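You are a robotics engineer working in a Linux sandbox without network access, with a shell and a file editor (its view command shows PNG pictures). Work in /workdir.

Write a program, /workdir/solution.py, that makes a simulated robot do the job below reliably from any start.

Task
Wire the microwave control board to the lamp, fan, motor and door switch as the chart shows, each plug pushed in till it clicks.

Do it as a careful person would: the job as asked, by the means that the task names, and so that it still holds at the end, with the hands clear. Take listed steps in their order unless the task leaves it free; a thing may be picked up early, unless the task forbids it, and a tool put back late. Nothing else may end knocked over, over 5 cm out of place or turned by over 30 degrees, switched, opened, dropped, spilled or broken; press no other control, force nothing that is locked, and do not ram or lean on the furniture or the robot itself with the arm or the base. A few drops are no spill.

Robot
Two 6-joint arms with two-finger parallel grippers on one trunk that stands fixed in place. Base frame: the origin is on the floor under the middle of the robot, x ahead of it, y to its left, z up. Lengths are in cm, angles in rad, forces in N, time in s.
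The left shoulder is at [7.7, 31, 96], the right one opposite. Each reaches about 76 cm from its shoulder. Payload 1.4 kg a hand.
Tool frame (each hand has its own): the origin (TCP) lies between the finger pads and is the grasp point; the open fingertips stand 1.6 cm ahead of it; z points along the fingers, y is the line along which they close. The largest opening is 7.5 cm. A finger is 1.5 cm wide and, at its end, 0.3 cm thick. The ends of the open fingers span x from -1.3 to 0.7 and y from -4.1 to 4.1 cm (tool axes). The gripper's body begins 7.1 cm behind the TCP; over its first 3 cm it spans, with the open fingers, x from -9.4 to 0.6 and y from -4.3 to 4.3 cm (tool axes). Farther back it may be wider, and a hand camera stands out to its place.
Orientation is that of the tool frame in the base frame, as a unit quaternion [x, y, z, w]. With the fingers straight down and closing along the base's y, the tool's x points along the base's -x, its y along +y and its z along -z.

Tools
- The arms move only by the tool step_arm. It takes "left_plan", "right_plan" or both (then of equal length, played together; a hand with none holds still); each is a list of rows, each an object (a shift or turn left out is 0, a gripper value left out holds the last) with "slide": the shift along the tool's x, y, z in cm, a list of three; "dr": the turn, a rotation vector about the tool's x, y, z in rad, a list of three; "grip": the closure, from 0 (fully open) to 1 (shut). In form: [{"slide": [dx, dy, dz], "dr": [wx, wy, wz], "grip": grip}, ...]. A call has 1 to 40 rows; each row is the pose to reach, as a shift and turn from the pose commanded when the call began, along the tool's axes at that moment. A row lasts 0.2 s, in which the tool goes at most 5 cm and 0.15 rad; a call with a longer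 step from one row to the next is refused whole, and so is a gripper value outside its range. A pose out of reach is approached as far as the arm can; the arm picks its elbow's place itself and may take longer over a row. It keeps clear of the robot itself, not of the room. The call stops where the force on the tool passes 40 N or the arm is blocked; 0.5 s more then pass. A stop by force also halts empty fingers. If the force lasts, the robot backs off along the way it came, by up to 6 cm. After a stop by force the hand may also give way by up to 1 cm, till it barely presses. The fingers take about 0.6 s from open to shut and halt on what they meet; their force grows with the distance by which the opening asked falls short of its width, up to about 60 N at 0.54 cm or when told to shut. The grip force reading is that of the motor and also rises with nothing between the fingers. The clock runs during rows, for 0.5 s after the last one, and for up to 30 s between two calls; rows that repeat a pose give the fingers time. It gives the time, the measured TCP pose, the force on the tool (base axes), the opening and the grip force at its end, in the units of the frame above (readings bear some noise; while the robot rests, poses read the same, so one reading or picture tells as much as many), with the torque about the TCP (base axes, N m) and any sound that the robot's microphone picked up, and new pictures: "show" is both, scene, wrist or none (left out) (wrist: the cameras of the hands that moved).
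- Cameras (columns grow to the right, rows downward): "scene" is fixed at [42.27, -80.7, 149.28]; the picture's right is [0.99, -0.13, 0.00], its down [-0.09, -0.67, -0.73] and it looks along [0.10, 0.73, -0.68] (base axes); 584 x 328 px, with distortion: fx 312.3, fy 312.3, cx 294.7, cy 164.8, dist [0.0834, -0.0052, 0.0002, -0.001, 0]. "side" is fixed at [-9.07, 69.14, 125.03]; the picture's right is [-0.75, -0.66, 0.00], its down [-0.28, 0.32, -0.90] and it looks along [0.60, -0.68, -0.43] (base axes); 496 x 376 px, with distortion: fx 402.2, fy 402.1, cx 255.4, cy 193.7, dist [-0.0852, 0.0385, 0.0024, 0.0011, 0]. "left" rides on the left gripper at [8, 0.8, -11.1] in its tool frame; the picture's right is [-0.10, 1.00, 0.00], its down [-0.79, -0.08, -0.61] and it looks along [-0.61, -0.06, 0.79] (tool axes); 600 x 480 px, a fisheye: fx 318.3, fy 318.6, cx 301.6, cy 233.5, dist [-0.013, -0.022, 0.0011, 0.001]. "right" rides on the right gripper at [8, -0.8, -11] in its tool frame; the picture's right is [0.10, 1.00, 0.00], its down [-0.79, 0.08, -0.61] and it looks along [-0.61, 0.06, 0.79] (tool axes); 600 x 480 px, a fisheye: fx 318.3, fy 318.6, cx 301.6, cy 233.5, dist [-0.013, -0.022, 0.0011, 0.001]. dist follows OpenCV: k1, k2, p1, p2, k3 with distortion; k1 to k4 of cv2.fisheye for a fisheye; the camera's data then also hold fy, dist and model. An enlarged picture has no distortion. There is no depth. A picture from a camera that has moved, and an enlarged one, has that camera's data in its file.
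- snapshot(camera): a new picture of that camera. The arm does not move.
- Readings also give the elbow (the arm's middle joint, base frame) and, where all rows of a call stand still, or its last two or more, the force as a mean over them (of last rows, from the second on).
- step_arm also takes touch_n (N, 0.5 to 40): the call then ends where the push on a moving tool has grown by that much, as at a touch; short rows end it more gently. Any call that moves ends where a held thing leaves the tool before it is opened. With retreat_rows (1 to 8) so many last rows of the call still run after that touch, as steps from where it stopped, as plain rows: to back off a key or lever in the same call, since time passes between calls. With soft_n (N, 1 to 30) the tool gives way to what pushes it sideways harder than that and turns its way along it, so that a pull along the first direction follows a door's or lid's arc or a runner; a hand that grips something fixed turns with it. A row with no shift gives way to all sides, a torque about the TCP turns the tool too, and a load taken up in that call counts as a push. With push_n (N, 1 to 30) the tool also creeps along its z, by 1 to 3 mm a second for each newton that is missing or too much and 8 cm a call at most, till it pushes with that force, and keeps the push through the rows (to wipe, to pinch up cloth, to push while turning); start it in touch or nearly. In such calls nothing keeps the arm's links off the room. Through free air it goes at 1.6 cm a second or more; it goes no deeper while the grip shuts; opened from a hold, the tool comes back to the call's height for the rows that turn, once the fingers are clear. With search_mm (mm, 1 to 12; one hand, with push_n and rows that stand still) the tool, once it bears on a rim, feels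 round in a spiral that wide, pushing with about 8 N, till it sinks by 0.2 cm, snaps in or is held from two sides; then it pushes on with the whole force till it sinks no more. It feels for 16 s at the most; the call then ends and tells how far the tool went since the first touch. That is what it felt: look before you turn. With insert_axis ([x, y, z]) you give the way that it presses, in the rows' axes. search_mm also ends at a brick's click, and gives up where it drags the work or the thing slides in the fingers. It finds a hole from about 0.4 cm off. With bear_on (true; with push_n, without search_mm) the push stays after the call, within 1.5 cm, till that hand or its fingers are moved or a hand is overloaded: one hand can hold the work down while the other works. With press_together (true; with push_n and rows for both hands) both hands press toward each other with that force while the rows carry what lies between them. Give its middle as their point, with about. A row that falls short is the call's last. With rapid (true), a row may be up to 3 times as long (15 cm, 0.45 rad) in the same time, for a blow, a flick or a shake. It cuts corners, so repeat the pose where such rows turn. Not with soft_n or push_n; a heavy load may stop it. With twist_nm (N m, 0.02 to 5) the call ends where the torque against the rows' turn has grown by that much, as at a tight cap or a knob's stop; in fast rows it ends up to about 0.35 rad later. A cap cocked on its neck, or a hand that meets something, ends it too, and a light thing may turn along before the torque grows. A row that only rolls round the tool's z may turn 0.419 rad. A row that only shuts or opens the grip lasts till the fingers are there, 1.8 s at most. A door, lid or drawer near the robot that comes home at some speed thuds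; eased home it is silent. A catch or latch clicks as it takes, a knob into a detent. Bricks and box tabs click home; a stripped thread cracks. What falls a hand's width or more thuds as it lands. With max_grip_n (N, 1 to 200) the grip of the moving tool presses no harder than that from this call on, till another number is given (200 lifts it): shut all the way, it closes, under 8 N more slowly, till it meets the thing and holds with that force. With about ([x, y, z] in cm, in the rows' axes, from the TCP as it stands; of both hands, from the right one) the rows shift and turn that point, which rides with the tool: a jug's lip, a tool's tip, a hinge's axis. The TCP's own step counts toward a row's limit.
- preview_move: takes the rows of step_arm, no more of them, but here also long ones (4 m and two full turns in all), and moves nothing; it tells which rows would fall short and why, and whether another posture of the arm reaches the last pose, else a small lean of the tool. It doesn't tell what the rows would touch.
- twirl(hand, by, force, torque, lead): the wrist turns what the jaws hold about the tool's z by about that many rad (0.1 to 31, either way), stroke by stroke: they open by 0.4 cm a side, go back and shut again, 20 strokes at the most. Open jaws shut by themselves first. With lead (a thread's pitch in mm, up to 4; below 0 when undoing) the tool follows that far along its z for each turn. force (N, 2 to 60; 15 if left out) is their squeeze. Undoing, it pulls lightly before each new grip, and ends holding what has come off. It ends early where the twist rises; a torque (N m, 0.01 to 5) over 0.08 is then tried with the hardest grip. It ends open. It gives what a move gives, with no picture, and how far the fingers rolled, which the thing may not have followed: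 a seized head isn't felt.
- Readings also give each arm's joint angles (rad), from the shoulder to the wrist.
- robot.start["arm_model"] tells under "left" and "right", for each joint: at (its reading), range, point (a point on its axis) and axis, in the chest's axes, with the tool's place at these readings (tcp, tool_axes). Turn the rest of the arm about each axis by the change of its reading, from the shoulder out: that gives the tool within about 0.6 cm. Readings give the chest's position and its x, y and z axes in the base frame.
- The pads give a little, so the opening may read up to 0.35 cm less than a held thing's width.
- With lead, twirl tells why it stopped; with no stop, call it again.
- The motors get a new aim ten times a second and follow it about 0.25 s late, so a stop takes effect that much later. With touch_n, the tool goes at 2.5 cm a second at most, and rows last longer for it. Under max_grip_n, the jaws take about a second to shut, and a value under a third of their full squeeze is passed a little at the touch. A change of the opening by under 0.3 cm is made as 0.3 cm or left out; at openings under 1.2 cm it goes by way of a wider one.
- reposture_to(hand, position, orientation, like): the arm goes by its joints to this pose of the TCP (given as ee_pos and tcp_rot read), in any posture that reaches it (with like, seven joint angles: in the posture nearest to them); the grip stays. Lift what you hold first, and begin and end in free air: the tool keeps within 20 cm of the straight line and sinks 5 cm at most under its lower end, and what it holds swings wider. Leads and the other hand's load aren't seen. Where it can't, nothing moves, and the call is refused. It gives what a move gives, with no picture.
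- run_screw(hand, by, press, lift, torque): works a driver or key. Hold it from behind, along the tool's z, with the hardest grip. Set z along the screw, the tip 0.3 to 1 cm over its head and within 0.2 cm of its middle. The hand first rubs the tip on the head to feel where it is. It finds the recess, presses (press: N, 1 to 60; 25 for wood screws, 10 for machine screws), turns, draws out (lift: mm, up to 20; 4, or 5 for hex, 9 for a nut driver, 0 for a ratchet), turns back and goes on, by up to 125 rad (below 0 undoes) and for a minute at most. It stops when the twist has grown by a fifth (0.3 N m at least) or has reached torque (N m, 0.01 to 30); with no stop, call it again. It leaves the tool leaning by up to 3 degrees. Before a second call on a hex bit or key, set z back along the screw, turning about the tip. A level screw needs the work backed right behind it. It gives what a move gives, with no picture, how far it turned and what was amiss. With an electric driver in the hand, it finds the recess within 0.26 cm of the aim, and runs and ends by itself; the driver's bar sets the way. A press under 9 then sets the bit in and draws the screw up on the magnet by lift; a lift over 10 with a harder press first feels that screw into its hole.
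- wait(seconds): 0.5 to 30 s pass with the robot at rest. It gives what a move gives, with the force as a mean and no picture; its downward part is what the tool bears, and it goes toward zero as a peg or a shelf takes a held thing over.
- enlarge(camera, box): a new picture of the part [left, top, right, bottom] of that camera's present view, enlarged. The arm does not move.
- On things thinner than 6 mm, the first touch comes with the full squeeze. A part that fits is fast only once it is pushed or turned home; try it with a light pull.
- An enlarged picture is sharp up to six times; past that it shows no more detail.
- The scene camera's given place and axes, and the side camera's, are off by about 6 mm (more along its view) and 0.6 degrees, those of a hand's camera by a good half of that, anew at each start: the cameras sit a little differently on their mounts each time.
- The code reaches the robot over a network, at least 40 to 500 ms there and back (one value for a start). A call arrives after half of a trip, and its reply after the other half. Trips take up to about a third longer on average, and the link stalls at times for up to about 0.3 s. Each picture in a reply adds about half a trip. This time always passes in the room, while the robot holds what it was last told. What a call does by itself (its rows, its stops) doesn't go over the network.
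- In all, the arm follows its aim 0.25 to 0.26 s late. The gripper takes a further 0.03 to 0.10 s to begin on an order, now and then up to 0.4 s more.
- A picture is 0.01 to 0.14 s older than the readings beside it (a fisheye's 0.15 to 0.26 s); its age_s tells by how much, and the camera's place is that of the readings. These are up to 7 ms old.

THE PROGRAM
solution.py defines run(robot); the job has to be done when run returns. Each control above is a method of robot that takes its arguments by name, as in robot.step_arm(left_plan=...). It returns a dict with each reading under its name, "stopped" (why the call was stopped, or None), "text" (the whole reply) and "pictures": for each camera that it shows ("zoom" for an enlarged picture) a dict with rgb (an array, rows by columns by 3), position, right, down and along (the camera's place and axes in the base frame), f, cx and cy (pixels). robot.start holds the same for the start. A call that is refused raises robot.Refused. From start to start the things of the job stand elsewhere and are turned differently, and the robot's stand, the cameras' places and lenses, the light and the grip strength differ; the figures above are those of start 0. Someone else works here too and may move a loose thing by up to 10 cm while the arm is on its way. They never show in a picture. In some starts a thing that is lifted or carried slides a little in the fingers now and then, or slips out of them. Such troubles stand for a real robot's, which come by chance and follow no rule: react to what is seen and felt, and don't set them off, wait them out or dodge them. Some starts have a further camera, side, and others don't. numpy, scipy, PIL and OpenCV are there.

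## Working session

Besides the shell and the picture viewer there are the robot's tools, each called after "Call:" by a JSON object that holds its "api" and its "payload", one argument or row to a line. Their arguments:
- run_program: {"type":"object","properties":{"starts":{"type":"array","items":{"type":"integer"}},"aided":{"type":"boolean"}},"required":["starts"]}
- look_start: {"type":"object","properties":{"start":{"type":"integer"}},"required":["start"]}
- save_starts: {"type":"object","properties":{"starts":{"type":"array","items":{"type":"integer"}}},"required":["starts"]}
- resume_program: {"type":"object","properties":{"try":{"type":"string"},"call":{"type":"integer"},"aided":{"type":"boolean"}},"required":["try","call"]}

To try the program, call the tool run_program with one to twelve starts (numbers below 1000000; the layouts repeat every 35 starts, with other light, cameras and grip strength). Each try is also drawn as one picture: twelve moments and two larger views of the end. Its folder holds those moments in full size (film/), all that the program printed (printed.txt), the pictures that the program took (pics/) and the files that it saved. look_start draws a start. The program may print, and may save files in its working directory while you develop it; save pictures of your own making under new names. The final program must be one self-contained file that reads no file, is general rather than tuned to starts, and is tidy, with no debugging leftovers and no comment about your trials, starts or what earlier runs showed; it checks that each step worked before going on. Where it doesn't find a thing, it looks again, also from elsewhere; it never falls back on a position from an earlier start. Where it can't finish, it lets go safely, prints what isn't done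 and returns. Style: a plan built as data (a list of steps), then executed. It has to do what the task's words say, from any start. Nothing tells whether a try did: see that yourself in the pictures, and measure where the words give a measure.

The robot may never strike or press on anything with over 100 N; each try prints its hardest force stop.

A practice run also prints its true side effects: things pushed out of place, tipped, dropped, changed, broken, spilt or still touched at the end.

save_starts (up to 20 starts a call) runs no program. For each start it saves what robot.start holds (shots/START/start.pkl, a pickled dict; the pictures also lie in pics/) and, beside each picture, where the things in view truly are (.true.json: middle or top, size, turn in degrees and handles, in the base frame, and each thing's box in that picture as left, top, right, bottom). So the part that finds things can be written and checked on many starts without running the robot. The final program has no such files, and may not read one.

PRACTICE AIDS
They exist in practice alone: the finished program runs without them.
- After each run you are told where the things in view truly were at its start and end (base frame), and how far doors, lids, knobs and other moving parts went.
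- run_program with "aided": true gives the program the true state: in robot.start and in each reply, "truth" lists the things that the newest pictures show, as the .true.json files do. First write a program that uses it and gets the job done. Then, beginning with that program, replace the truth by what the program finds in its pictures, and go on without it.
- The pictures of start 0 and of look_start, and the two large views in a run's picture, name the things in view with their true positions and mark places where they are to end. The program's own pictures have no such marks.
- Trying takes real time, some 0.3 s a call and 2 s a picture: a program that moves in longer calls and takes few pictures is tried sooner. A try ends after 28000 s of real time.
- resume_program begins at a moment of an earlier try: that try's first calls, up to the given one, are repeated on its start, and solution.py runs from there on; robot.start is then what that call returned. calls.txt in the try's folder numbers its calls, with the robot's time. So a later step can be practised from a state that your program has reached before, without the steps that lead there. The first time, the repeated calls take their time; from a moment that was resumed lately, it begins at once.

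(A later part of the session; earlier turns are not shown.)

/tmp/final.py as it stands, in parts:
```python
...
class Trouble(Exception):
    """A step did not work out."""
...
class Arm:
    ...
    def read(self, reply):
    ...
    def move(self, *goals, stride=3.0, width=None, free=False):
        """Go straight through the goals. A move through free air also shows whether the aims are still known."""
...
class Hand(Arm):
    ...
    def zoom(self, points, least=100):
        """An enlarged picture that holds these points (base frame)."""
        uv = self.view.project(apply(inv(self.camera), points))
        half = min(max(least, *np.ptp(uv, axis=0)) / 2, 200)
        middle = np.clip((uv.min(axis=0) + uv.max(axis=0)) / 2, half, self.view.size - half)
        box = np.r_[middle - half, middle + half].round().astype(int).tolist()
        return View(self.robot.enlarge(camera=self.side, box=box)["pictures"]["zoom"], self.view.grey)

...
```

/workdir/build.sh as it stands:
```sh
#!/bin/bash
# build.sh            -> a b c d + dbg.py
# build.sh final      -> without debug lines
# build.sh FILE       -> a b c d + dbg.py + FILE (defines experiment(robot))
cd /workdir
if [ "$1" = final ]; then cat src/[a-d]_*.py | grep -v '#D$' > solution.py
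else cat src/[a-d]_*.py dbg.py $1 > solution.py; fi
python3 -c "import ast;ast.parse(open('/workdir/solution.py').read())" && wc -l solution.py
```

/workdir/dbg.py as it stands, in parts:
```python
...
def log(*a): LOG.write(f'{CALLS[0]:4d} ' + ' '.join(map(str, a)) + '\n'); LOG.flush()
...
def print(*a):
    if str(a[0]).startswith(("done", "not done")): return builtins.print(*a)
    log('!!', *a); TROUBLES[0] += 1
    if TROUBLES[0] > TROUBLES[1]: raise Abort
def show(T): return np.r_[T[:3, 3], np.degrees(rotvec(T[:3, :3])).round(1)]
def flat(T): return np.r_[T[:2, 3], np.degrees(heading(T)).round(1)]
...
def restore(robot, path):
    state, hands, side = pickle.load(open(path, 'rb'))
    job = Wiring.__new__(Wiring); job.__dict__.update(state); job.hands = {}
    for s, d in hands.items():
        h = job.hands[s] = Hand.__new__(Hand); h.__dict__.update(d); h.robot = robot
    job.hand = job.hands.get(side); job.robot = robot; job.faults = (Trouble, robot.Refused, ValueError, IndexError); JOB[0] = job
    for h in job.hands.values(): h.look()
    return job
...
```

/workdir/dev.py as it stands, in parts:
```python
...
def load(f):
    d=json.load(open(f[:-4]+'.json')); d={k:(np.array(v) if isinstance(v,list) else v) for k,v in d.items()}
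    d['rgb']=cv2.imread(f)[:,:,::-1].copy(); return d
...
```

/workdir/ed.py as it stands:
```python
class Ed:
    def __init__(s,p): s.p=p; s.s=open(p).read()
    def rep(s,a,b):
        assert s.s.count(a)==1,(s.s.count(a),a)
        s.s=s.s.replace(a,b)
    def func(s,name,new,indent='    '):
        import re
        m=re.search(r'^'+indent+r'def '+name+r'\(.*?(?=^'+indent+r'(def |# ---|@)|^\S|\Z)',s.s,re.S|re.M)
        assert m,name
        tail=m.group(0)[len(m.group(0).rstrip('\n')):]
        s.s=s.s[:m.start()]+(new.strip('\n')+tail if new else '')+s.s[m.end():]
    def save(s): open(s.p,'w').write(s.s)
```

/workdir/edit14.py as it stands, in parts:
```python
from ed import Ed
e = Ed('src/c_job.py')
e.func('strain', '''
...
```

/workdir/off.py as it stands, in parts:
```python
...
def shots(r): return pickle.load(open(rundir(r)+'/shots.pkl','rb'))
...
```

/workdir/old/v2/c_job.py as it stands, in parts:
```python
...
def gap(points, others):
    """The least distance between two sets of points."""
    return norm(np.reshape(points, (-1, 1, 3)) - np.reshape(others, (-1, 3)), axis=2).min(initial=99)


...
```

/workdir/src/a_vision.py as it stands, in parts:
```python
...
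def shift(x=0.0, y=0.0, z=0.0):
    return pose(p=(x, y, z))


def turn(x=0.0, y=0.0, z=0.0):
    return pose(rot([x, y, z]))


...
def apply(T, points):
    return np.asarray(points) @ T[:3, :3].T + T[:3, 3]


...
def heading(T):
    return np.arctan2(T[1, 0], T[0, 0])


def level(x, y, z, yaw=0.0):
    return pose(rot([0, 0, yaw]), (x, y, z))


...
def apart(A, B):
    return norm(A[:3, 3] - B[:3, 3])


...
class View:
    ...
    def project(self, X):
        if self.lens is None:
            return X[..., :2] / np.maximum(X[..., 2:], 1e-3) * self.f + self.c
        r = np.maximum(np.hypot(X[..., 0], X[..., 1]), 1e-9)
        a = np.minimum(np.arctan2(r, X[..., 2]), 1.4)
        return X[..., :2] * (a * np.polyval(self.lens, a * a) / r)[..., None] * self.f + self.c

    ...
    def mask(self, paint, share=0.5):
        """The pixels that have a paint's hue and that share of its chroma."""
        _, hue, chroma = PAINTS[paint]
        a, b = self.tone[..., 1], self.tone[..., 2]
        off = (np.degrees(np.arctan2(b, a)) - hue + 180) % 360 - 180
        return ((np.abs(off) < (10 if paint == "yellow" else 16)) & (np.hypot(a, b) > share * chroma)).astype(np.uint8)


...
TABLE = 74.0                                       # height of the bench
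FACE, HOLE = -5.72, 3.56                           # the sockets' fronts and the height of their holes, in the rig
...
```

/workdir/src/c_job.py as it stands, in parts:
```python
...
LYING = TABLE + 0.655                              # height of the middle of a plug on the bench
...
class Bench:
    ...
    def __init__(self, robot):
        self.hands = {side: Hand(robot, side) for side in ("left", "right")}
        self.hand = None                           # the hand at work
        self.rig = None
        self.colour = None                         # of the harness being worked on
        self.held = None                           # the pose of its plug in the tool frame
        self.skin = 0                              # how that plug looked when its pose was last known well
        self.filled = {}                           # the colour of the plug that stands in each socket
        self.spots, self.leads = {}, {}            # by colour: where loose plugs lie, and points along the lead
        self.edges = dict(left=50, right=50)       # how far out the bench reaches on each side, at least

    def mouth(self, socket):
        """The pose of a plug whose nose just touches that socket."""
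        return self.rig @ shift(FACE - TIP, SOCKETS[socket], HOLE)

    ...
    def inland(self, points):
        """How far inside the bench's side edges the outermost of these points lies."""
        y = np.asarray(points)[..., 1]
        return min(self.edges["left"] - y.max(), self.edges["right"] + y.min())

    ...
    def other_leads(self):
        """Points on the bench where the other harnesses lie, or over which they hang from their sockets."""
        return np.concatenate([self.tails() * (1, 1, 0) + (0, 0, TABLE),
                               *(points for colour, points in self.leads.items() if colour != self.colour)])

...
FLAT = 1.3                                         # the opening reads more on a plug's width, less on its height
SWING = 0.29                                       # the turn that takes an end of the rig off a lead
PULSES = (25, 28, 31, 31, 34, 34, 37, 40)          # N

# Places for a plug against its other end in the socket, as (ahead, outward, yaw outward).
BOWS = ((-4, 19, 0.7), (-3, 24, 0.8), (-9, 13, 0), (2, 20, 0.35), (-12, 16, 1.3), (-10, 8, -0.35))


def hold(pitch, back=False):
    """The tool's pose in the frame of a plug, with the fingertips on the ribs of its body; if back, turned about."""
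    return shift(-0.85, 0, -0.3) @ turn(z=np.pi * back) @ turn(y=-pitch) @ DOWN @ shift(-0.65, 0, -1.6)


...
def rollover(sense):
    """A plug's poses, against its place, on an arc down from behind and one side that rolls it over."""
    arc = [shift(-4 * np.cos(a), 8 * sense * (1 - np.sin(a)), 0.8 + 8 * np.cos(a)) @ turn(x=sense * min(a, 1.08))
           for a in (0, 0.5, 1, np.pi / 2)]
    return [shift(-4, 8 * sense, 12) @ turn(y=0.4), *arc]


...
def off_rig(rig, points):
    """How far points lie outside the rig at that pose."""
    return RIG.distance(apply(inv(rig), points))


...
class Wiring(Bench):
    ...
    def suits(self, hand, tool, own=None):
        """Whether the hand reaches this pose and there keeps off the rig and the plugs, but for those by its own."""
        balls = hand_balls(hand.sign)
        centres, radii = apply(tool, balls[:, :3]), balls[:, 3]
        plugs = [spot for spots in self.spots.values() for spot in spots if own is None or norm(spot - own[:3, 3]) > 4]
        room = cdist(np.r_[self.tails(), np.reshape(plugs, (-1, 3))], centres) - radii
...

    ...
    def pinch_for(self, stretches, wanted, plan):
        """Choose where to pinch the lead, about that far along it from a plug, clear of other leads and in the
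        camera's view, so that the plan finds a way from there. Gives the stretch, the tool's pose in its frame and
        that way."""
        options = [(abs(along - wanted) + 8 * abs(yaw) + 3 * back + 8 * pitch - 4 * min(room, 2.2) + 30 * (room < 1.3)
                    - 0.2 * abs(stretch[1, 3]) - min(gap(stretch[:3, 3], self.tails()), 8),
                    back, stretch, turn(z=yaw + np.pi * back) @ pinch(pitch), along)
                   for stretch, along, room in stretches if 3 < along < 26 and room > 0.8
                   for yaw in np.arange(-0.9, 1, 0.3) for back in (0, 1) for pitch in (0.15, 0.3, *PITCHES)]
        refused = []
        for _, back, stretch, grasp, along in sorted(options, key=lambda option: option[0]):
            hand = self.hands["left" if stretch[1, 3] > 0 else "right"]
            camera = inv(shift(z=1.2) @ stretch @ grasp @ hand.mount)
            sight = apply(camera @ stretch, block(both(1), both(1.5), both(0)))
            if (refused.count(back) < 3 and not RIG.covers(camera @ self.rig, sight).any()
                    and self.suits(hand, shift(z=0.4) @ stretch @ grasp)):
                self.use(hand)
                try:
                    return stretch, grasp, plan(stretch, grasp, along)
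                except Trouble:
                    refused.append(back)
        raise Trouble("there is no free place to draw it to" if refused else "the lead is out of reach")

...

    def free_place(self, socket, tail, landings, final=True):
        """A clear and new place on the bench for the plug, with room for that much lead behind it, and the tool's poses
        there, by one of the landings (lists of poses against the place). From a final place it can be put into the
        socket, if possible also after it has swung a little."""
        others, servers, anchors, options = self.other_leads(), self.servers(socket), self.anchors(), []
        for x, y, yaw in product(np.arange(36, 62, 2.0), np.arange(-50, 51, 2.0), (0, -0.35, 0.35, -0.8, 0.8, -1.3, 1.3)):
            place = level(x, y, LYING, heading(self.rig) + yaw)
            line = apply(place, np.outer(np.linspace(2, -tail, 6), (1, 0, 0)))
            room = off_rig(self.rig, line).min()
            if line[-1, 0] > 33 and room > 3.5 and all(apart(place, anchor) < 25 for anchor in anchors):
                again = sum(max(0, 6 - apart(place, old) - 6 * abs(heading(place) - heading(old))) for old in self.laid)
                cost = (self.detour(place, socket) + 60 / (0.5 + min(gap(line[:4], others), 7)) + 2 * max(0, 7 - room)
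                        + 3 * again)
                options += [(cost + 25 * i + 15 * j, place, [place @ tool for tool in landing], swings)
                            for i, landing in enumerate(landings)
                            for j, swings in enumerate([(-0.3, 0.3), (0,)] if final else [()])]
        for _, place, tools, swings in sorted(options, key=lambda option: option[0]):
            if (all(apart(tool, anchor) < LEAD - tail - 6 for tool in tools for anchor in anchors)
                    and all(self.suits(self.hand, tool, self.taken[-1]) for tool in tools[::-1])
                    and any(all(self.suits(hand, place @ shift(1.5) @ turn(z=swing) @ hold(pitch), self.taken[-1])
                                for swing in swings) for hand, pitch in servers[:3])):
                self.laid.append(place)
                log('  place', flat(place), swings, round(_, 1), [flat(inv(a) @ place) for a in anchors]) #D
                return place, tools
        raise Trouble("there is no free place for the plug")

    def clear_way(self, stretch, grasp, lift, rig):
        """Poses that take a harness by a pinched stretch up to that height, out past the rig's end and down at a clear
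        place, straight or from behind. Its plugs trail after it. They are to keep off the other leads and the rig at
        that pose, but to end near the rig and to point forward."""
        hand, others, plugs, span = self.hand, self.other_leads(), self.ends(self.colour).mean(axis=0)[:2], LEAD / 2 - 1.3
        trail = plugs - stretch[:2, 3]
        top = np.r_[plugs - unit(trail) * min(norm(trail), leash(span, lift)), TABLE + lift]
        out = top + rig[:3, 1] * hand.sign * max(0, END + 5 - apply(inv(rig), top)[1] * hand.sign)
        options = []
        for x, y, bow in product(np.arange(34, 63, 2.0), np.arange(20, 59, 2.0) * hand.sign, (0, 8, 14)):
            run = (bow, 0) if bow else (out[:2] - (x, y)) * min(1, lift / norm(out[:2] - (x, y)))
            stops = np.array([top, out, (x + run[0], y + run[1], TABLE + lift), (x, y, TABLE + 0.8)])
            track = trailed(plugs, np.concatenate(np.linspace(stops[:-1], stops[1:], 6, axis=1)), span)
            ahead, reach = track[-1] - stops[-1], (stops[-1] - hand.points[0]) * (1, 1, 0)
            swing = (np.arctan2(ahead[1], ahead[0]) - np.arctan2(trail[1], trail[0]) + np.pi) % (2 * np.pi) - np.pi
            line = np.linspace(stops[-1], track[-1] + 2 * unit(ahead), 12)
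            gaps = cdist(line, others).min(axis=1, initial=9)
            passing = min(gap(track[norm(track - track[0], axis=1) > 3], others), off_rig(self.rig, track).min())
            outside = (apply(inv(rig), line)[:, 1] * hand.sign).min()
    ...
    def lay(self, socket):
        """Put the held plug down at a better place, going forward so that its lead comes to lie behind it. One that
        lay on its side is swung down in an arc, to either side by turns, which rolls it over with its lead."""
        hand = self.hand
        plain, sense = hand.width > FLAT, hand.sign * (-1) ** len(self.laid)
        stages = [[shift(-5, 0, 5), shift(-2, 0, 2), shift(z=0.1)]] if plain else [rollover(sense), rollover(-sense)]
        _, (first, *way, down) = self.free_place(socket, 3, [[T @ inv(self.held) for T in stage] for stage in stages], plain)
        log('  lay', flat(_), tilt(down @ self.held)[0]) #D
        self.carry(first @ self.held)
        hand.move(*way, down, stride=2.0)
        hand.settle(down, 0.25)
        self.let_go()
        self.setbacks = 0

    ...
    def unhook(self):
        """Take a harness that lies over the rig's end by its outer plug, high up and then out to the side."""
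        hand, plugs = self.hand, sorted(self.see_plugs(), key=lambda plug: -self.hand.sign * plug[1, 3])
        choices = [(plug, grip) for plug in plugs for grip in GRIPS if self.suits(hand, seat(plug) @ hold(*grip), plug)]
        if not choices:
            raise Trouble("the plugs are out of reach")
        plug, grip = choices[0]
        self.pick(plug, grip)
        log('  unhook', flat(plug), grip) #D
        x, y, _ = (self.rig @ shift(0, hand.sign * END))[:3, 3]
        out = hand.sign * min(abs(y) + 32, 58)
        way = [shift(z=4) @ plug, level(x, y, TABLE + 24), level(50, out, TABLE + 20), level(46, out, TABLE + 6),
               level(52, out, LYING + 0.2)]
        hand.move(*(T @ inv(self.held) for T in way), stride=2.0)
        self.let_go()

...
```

```bash
cd /workdir && python3 - <<'E'
from ed import Ed
e=Ed('src/c_job.py')
e.rep('''dict(left=50, right=50)       # how far out the bench reaches on each side, at least''','''dict(left=48, right=48)       # how far out the bench reaches on each side''')
e.rep('''# Places for a plug against its other end in the socket, as (ahead, outward, yaw outward).
BOWS = ((-4, 19, 0.7), (-3, 24, 0.8), (-9, 13, 0), (2, 20, 0.35), (-12, 16, 1.3), (-10, 8, -0.35))
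''','''# Places for a plug against its other end in the socket, as (ahead, outward, yaw outward).
BOWED, STRAIGHT = (-4, 19, 0.7), (-5, 30.5, 1.3)
''')
e.func('detour','''
    def detour(self, place, socket, rolling):
        """How unfit a place is for the plug. It is best on the way and pointed at the rig. With its other end in, it
        goes out on the side where it is; to be rolled over, it goes far out, since a bowed lead would roll it back."""
        for anchor in self.anchors():
            back = inv(anchor)
            side = np.sign((inv(self.rig) @ anchor if rolling else back @ self.taken[-1])[1, 3])
            x, y, yaw = (STRAIGHT if rolling else BOWED) * np.array([1, side, side])
            return (2 * apart(back @ place, shift(x, y, -HOLE)) + 18 * abs(heading(back @ place) - yaw)
                    + 5 * rolling * (SPAN - apart(place, anchor)))
        return 1.3 * apart(place, self.taken[-1]) + apart(place, self.mouth(socket)) + 12 * abs(heading(inv(self.rig) @ place))
''')
e.func('free_place','''
    def free_place(self, socket, tail, landings, rolling=False):
        """A clear and new place on the bench for the plug, with room for that much lead behind it, and the tool's poses
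        there, by one of the landings (lists of poses against the place). Unless the plug is only being rolled over,
        it can be put into the socket from there, if possible also after it has swung a little."""
        others, servers, anchors, options = self.other_leads(), self.servers(socket), self.anchors(), []
        span = SPAN if rolling else 25
        for x, y, yaw in product(np.arange(36, 62, 2.0), np.arange(-60, 61, 2.0), (0, -0.35, 0.35, -0.8, 0.8, -1.2, 1.2)):
            place = level(x, y, LYING, heading(self.rig) + yaw)
            line = apply(place, np.outer(np.linspace(2, -tail, 6), (1, 0, 0)))
            room = off_rig(self.rig, line).min()
            if line[-1, 0] > 33 and self.inland(line) > 5 and room > 3.5 and all(apart(place, T) < span for T in anchors):
                again = sum(max(0, 6 - apart(place, old) - 6 * abs(heading(place) - heading(old))) for old in self.laid)
                cost = (self.detour(place, socket, rolling) + 60 / (0.5 + min(gap(line[:4], others), 7))
                        + 2 * max(0, 7 - room) + 3 * again)
                options += [(cost + 25 * i + 15 * j, place, [place @ tool for tool in landing], swings)
                            for i, landing in enumerate(landings)
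                            for j, swings in enumerate([()] if rolling else [(-0.3, 0.3), (0,)])]
        for _, place, tools, swings in sorted(options, key=lambda option: option[0]):
            if (all(apart(tool @ shift(z=1.3), anchor) < SPAN + 3 - tail for tool in tools for anchor in anchors)
                    and all(self.suits(self.hand, tool, self.taken[-1]) for tool in tools[::-1])
                    and any(all(self.suits(hand, place @ shift(1.5) @ turn(z=swing) @ hold(pitch), self.taken[-1])
                                for swing in swings) for hand, pitch in servers[:3])):
                self.laid.append(place)
                log('  place', flat(place), swings, round(_, 1), [flat(inv(a) @ place) for a in anchors]) #D
                return place, tools
        raise Trouble("there is no free place for the plug")
''')
e.rep('''SWING = 0.29   ''','''SPAN = 31.5                                        # how far a plug can lie from its twin's socket with the lead slack
SWING = 0.29   ''')
e.rep('''        plain, sense = hand.width > FLAT, hand.sign * (-1) ** len(self.laid)
        stages = [[shift(-5, 0, 5), shift(-2, 0, 2), shift(z=0.1)]] if plain else [rollover(sense), rollover(-sense)]
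        _, (first, *way, down) = self.free_place(socket, 3, [[T @ inv(self.held) for T in stage] for stage in stages], plain)
''','''        rolling, sense = hand.width < FLAT, -hand.sign * (-1) ** len(self.laid)
        stages = [rollover(sense), rollover(-sense)] if rolling else [[shift(-5, 0, 5), shift(-2, 0, 2), shift(z=0.1)]]
        _, (first, *way, down) = self.free_place(socket, 3, [[T @ inv(self.held) for T in stage] for stage in stages], rolling)
''')
e.rep('''                   for stretch, along, room in stretches if 3 < along < 26 and room > 0.8
''','''                   for stretch, along, room in stretches if 3 < along < 26 and room > 0.8 and self.inland(stretch[:3, 3]) > 2.5
''')
e.rep('''        for x, y, bow in product(np.arange(34, 63, 2.0), np.arange(20, 59, 2.0) * hand.sign, (0, 8, 14)):
''','''        outs = np.arange(20, min(self.edges[hand.side] - 6, 59), 2.0)
        for x, y, bow in product(np.arange(34, 63, 2.0), outs * hand.sign, (0, 8, 14)):
''')
e.rep('''        out = hand.sign * min(abs(y) + 32, 58)
''','''        out = hand.sign * min(abs(y) + 32, self.edges[hand.side] - 6)
''')
e.save()
E
grep -n "unhook" runs/0[34]*/log.txt | cut -c1-100; grep -h "  clear " runs/0{36,37,38,39,48,51}_*/log.txt | sed 's/.*\] \[//;s/\].*//' | awk '{print ($2<0?-$2:$2)}' | sort -n | uniq -c | tail -8 | tr '\n' ';'; python3 - <<'E'
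import glob,re,pickle
for r in sorted(glob.glob('/workdir/runs/0[345][0-9]_start*')):
    if r[14:17] not in ('036','037','038','039','048','051'): continue
    S=pickle.load(open(r+'/shots.pkl','rb')); ry=S[max(S)]['rig'][1,3]
    for l in open(r+'/log.txt'):
        m=re.match(r'\s*(\d+)\s+clear \[.*\] \[\s*(\S+)\s+(\S+)',l)
        if m and abs(float(m[3])-ry)>53: print(r[14:],int(r[-3:])%35,m[1],m[2],m[3],round(abs(float(m[3])-ry),1),end=' | ')
E
```

```text
runs/036_start163/log.txt:67: 126   unhook [65.45 19.98 -6.4 ] (0.52, False)
runs/039_start233/log.txt:69: 137   unhook [65.78 20.2  -5.9 ] (0.6, False)
runs/048_start251/log.txt:196: 383   unhook [ 51.76 -30.87 -55.1 ] (0.44, False)
runs/048_start268/log.txt:70: 121   unhook [65.42 19.81 -6.7 ] (0.52, False)
      7 50.;      6 52;      8 52.;      4 54;      6 54.;      6 56;      4 58;      6 58.;036_start143 3 31 46. 58. 54.6 | 036_start146 6 33 34. 52. 54.6 | 036_start150 10 8 42. -56. 58.2 | 036_start154 14 8 34. -52. 53.9 | 036_start154 14 63 38. 58. 56.1 | 036_start159 19 8 48. -56. 56.6 | 036_start164 24 8 46. -56. 58.5 | 036_start165 25 8 34. -52. 54.9 | 036_start166 26 8 48. -54. 59.5 | 037_start179 4 38 34. 58. 61.9 | 037_start179 4 208 34. 54. 57.9 | 037_start179 4 229 34. 52. 55.9 | 038_start203 28 160 34. -42. 55.2 | 039_start213 3 33 46. 58. 54.7 | 039_start216 6 55 34. 52. 54.6 | 039_start220 10 14 44. -52. 54.2 | 039_start224 14 8 50. -52. 54.0 | 039_start224 14 59 38. 58. 56.0 | 039_start225 15 40 34. -46. 53.0 | 039_start234 24 8 46. -56. 58.5 | 039_start235 25 8 34. -52. 54.8 | 039_start235 25 191 34. -52. 54.8 | 048_start251 6 33 34. 52. 54.6 | 048_start258 13 54 34. -46. 54.0 | 048_start269 24 8 46. -56. 58.5 | 048_start273 28 107 34. -42. 55.3 | 051_start284 4 40 34. 58. 61.9 | 051_start284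 4 224 34. 54. 57.9 | 051_start299 19 8 44. -58. 58.4 | 051_start306 26 8 48. -54. 59.5 | 
```

```bash
cd /workdir && cp exp.py exp_roll.py && cat > exp.py <<'E'
import json
def tipview(job):
    hand = job.hand
    tips = np.array([[0.62, side * (hand.width / 2 + 0.13), 1.6] for side in (-1, 1)])
    view = hand.zoom(apply(hand.pose, np.r_[tips + [0, -1, 0], tips + [0, 1, 0]]))
    X = apply(inv(hand.mount), tips)
    depth = cv2.distanceTransform(view.mask(job.colour), cv2.DIST_L2, 5)
    out = []
    for (u, v), r in zip(view.project(X).astype(int), X[:, 2]):
        k = int(0.6 * view.f[0] / r)
        out.append(round(depth[max(v - k, 0):v + k, max(u - k, 0):u + k].max() * r / view.f[0], 3))
    return out
def experiment(robot):
    V = json.load(open('/workdir/variant.json'))
    job = restore(robot, '/workdir/runs/051_start284/state_252_connect.pkl'); job.colour = 'yellow'
    job.hand = hand = job.hands['left']; hand.read(robot.start); hand.anchor()
    builtins.print(show(hand.pose), hand.width, tipview(job))
    up = hand.pose
    for slide, dz, yaw in V['wipes']:
        low = shift(z=TABLE + 1.6 + dz - up[2, 3]) @ up
        end = shift(*slide) @ low @ turn(z=yaw)
        hand.move(low, stride=1.5); f = hand.force; hand.move(end, stride=1.5); g = hand.force; tipview(job)
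        hand.move(shift(z=6) @ end, stride=2)
        up = hand.pose
        builtins.print(slide, dz, yaw, f.round(), g.round(), tipview(job))
E
echo '{"wipes":[[[0,-4],0,0],[[0,4],-0.4,0],[[4,0],-0.4,0],[[-4,0],-0.4,0]]}' > variant.json; ./build.sh exp.py
```

```text
1850 solution.py
```

Call:
{"api": "resume_program", "payload": {
  "try": "050_start284",
  "call": 213
}}

```text
start 284: the program ran to its end; ended at 394 s after 24 calls; force stops 0; side effects: hn yellow lead is still touched; picture: runs/060_start284/film.png
truly, at the start (base frame, cm): yellow harness lead middle [62.8, 18.6, 74.2]; yellow harness plug middle [71.9, 24.4, 74.6], turned -71.0 degrees; yellow harness plug middle [73.5, 19.8, 74.6], turned -71.0 degrees; blue harness lead middle [54.1, 32.2, 74.2]; blue harness plug middle [64.9, 32.7, 74.6], turned -101.0 degrees; blue harness plug middle [64.0, 27.9, 74.6], turned -101.0 degrees; red harness lead middle [53.5, -49.9, 74.2]; red harness plug middle [62.5, -44.1, 74.6], turned -70.0 degrees; red harness plug middle [64.2, -48.7, 74.6], turned -70.0 degrees; green harness lead middle [53.9, -38.0, 74.2]; green harness plug middle [62.4, -31.4, 74.6], turned -65.0 degrees; green harness plug middle [64.5, -35.7, 74.6], turned -65.0 degrees
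truly, at the end (base frame, cm): yellow harness lead middle [45.2, 40.2, 76.5]; yellow harness plug middle [46.7, 34.6, 74.9], turned 135.0 degrees; yellow harness plug middle [38.7, 31.3, 74.8], turned 107.0 degrees; blue harness lead middle [36.9, -1.0, 75.9]; blue harness plug middle [47.3, -6.0, 77.6], turned -74.0 degrees; blue harness plug middle [43.1, 8.3, 77.6], turned -73.0 degrees; red harness lead middle [53.5, -49.9, 74.2]; red harness plug middle [62.5, -44.1, 74.6], turned -70.0 degrees; red harness plug middle [64.2, -48.7, 74.6], turned -70.0 degrees; green harness lead middle [53.9, -38.0, 74.2]; green harness plug middle [62.4, -31.4, 74.6], turned -65.0 degrees; green harness plug middle [64.5, -35.7, 74.6], turned -65.0 degrees
[ 47.3   44.45  84.28 -68.4  158.7    5.4 ] 3.56 [0.0, 0.184]
[0, -4] 0 0 [-0.  0.  6.] [3. 5. 2.] [0.07, 0.188]
[0, 4] -0.4 0 [-1.  1.  8.] [-6. -8.  8.] [0.175, 0.188]
[4, 0] -0.4 0 [-2. -1.  8.] [-11.  -0.   8.] [0.064, 0.186]
[-4, 0] -0.4 0 [-0.  1.  8.] [7. 1. 3.] [0.171, 0.188]
in 2 calls 24 troubles 0
```

```bash
cd /workdir && python3 names.py | tail -2; wc -l src/*.py; awk 'length>125{print FILENAME": "FNR}' src/*.py; cat build.sh; diff old/v8/c_job.py src/c_job.py; cat exp_roll.py
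```

```text
attrs undefined set()
long lines [] lines 1705
  466 src/a_vision.py
  264 src/b_hand.py
  980 src/c_job.py
   39 src/d_plan.py
 1749 total
src/c_job.py: 255
src/c_job.py: 256
src/c_job.py: 273
src/c_job.py: 457
src/c_job.py: 524
src/c_job.py: 549
src/c_job.py: 714
src/c_job.py: 755
#!/bin/bash
# build.sh            -> a b c d + dbg.py
# build.sh final      -> without debug lines
# build.sh FILE       -> a b c d + dbg.py + FILE (defines experiment(robot))
cd /workdir
if [ "$1" = final ]; then cat src/[a-d]_*.py | grep -v '#D$' > solution.py
else cat src/[a-d]_*.py dbg.py $1 > solution.py; fi
python3 -c "import ast;ast.parse(open('/workdir/solution.py').read())" && wc -l solution.py
25a26
>         self.edges = dict(left=48, right=48)       # how far out the bench reaches on each side
79a81,93
>     def see_edge(self):
>         """Find in the newest picture how far out the bench's grey reaches on the hand's side."""
>         hand, outs = self.hand, np.arange(44, 76, 0.5)
>         places = np.stack(np.meshgrid(np.arange(38, 50), outs * hand.sign, TABLE), axis=-1)[:, :, 0]
>         tone = sample(hand.view.tone, hand.view.project(apply(inv(hand.camera), places)))
>         grey = ((norm(tone[..., 1:], axis=2) < 0.15) & (tone[..., 0] > -0.3)).mean(axis=1) > 0.4
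>         self.edges[hand.side] = next((out for i, out in enumerate(outs) if not grey[i:i + 6].any()), outs[-1])
> 
>     def inland(self, points):
>         """How far inside the bench's side edges the outermost of these points lies."""
>         y = np.asarray(points)[..., 1]
>         return min(self.edges["left"] - y.max(), self.edges["right"] + y.min())
> 
276a291
> SPAN = 31.5                                        # how far a plug can lie from its twin's socket with the lead slack
281c296
< BOWS = ((-4, 19, 0.7), (-3, 24, 0.8), (-9, 13, 0), (2, 20, 0.35), (-12, 16, 1.3), (-10, 8, -0.35))
---
> BOWED, STRAIGHT = (-4, 19, 0.7), (-5, 30.5, 1.3)
394a410,411
>         self.see_edge()
>         log('  edge', self.edges) #D
507c524
<                    for stretch, along, room in stretches if 3 < along < 26 and room > 0.8
---
>                    for stretch, along, room in stretches if 3 < along < 26 and room > 0.8 and self.inland(stretch[:3, 3]) > 2.5
523,525c540,542
<     def detour(self, place, socket):
<         """How unfit a place is for the plug. It is best on the way and pointed at the rig. With its other end in, the
<         lead's shape decides how it lies: it goes out on the side where it is, in a new bow each time it has tipped."""
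---
>     def detour(self, place, socket, rolling):
>         """How unfit a place is for the plug. It is best on the way and pointed at the rig. With its other end in, it
>         goes out on the side where it is; to be rolled over, it goes far out, since a bowed lead would roll it back."""
527,530c544,548
<             back, tipped = inv(anchor), sum(map(on_side, self.taken))
<             side = np.sign((back @ self.taken[-1])[1, 3])
<             x, y, yaw = BOWS[tipped % len(BOWS)] * np.array([1, side, side])
<             return 2 * apart(back @ place, shift(x, y, -HOLE)) + 18 * abs(heading(back @ place) - yaw)
---
>             back = inv(anchor)
>             side = np.sign((inv(self.rig) @ anchor if rolling else back @ self.taken[-1])[1, 3])
>             x, y, yaw = (STRAIGHT if rolling else BOWED) * np.array([1, side, side])
>             return (2 * apart(back @ place, shift(x, y, -HOLE)) + 18 * abs(heading(back @ place) - yaw)
>                     + 5 * rolling * (SPAN - apart(place, anchor)))
533c551
<     def free_place(self, socket, tail, landings, final=True):
---
>     def free_place(self, socket, tail, landings, rolling=False):
535,536c553,554
<         there, by one of the landings (lists of poses against the place). From a final place it can be put into the
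<         socket, if possible also after it has swung a little."""
---
>         there, by one of the landings (lists of poses against the place). Unless the plug is only being rolled over,
>         it can be put into the socket from there, if possible also after it has swung a little."""
538c556,557
<         for x, y, yaw in product(np.arange(36, 62, 2.0), np.arange(-50, 51, 2.0), (0, -0.35, 0.35, -0.8, 0.8, -1.3, 1.3)):
---
>         span = SPAN if rolling else 25
>         for x, y, yaw in product(np.arange(36, 62, 2.0), np.arange(-60, 61, 2.0), (0, -0.35, 0.35, -0.8, 0.8, -1.2, 1.2)):
542c561
<             if line[-1, 0] > 33 and room > 3.5 and all(apart(place, anchor) < 25 for anchor in anchors):
---
>             if line[-1, 0] > 33 and self.inland(line) > 5 and room > 3.5 and all(apart(place, T) < span for T in anchors):
544,545c563,564
<                 cost = (self.detour(place, socket) + 60 / (0.5 + min(gap(line[:4], others), 7)) + 2 * max(0, 7 - room)
<                         + 3 * again)
---
>                 cost = (self.detour(place, socket, rolling) + 60 / (0.5 + min(gap(line[:4], others), 7))
>                         + 2 * max(0, 7 - room) + 3 * again)
548c567
<                             for j, swings in enumerate([(-0.3, 0.3), (0,)] if final else [()])]
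---
>                             for j, swings in enumerate([()] if rolling else [(-0.3, 0.3), (0,)])]
550c569
<             if (all(apart(tool, anchor) < LEAD - tail - 6 for tool in tools for anchor in anchors)
---
>             if (all(apart(tool @ shift(z=1.3), anchor) < SPAN + 3 - tail for tool in tools for anchor in anchors)
568c587,588
<         for x, y, bow in product(np.arange(34, 63, 2.0), np.arange(20, 59, 2.0) * hand.sign, (0, 8, 14)):
---
>         outs = np.arange(20, min(self.edges[hand.side] - 6, 59), 2.0)
>         for x, y, bow in product(np.arange(34, 63, 2.0), outs * hand.sign, (0, 8, 14)):
692,694c712,714
<         plain, sense = hand.width > FLAT, hand.sign * (-1) ** len(self.laid)
<         stages = [[shift(-5, 0, 5), shift(-2, 0, 2), shift(z=0.1)]] if plain else [rollover(sense), rollover(-sense)]
<         _, (first, *way, down) = self.free_place(socket, 3, [[T @ inv(self.held) for T in stage] for stage in stages], plain)
---
>         rolling, sense = hand.width < FLAT, -hand.sign * (-1) ** len(self.laid)
>         stages = [rollover(sense), rollover(-sense)] if rolling else [[shift(-5, 0, 5), shift(-2, 0, 2), shift(z=0.1)]]
>         _, (first, *way, down) = self.free_place(socket, 3, [[T @ inv(self.held) for T in stage] for stage in stages], rolling)
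758c778
<         out = hand.sign * min(abs(y) + 32, 58)
---
>         out = hand.sign * min(abs(y) + 32, self.edges[hand.side] - 6)
import json
BEDS = [('/workdir/runs/048_start260/state_437_connect.pkl', 'red', 2, 'right'),
        ('/workdir/runs/048_start273/state_187_connect.pkl', 'red', 2, 'right'),
        ('/workdir/runs/039_start216/state_358_connect.pkl', 'green', 5, 'right')]
def bed(robot):
    t = robot.start['time_s']
    for (path, colour, socket, side) in BEDS:
        run, call = os.path.dirname(path), int(os.path.basename(path).split('_')[1])
        if abs(float(open(run + '/calls.txt').read().splitlines()[call - 1].split()[1]) - t) < 0.35:
            job = restore(robot, path); break
    else:
        job = restore(robot, '/workdir/runs/051_start284/state_293_connect.pkl'); colour, socket, side = 'yellow', 3, 'left'
        for h in job.hands.values(): h.read(robot.start); h.anchor()
        job.hand = job.hands['left']; job.hand.move(shift(z=5) @ job.hand.pose); job.seek_rig()
    job.colour, job.taken, job.laid, job.setbacks = colour, [], [], 0
    for k, v in dict(edges={}).items(): job.__dict__.setdefault(k, v)
    return job, socket, side
def experiment(robot):
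    V = json.load(open('/workdir/variant.json'))
    job, socket, side = bed(robot)
    MAXCALLS[0] = 400
    def state(tag):
        plugs = job.survey(side); A = job.anchors()[0]
        builtins.print(tag, [(flat(inv(A) @ p).round().tolist(), tilt(p).tolist()) for p in plugs])
        return plugs
    plugs = state('before')
    for bearing, yaw, span, sense, over in V['lays']:
        if not plugs or abs(tilt(plugs[0])[0]) < 30: break
        plug = plugs[0]; job.taken.append(plug); A = job.anchors()[0]
        s = 1 if side == 'left' else -1
        def at(length, z, roll=0):
            T = A @ shift(HOME - 2.35) @ turn(z=s * np.radians(bearing)) @ shift(length) @ turn(z=s * np.radians(yaw - bearing) - heading(A)) @ shift(2.35)
            T[2, 3] = z; return T @ turn(x=np.radians(roll) * sense * -s)
        stops = [at(span - 1, TABLE + 5), at(span, TABLE + 5 + over / 20, over), at(span, TABLE + 3, 62), at(span, TABLE + 1.45, 62)]
        ways = [w for w in job.ways_on(plugs, socket) if w[1] in ('move', 'lift') and all(w[3].reaches(T @ hold(*w[4])) for T in stops)]
        if not ways: builtins.print('unreachable', bearing, yaw, sense, over); continue
        _, step, plug, hand, grip = min(ways, key=lambda w: w[0])
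        job.use(hand); job.pick(plug, grip, step == 'lift')
        job.carry(at(24, LYING))
        for T in stops:
            hand.move(T @ inv(job.held), stride=1.5); hand.look()
        hand.settle(T @ inv(job.held), 0.25)
        job.laid.append(at(span, LYING))
        job.let_go()
        plugs = state(f'after {bearing, yaw, span, sense, over} {step} {grip}')
```

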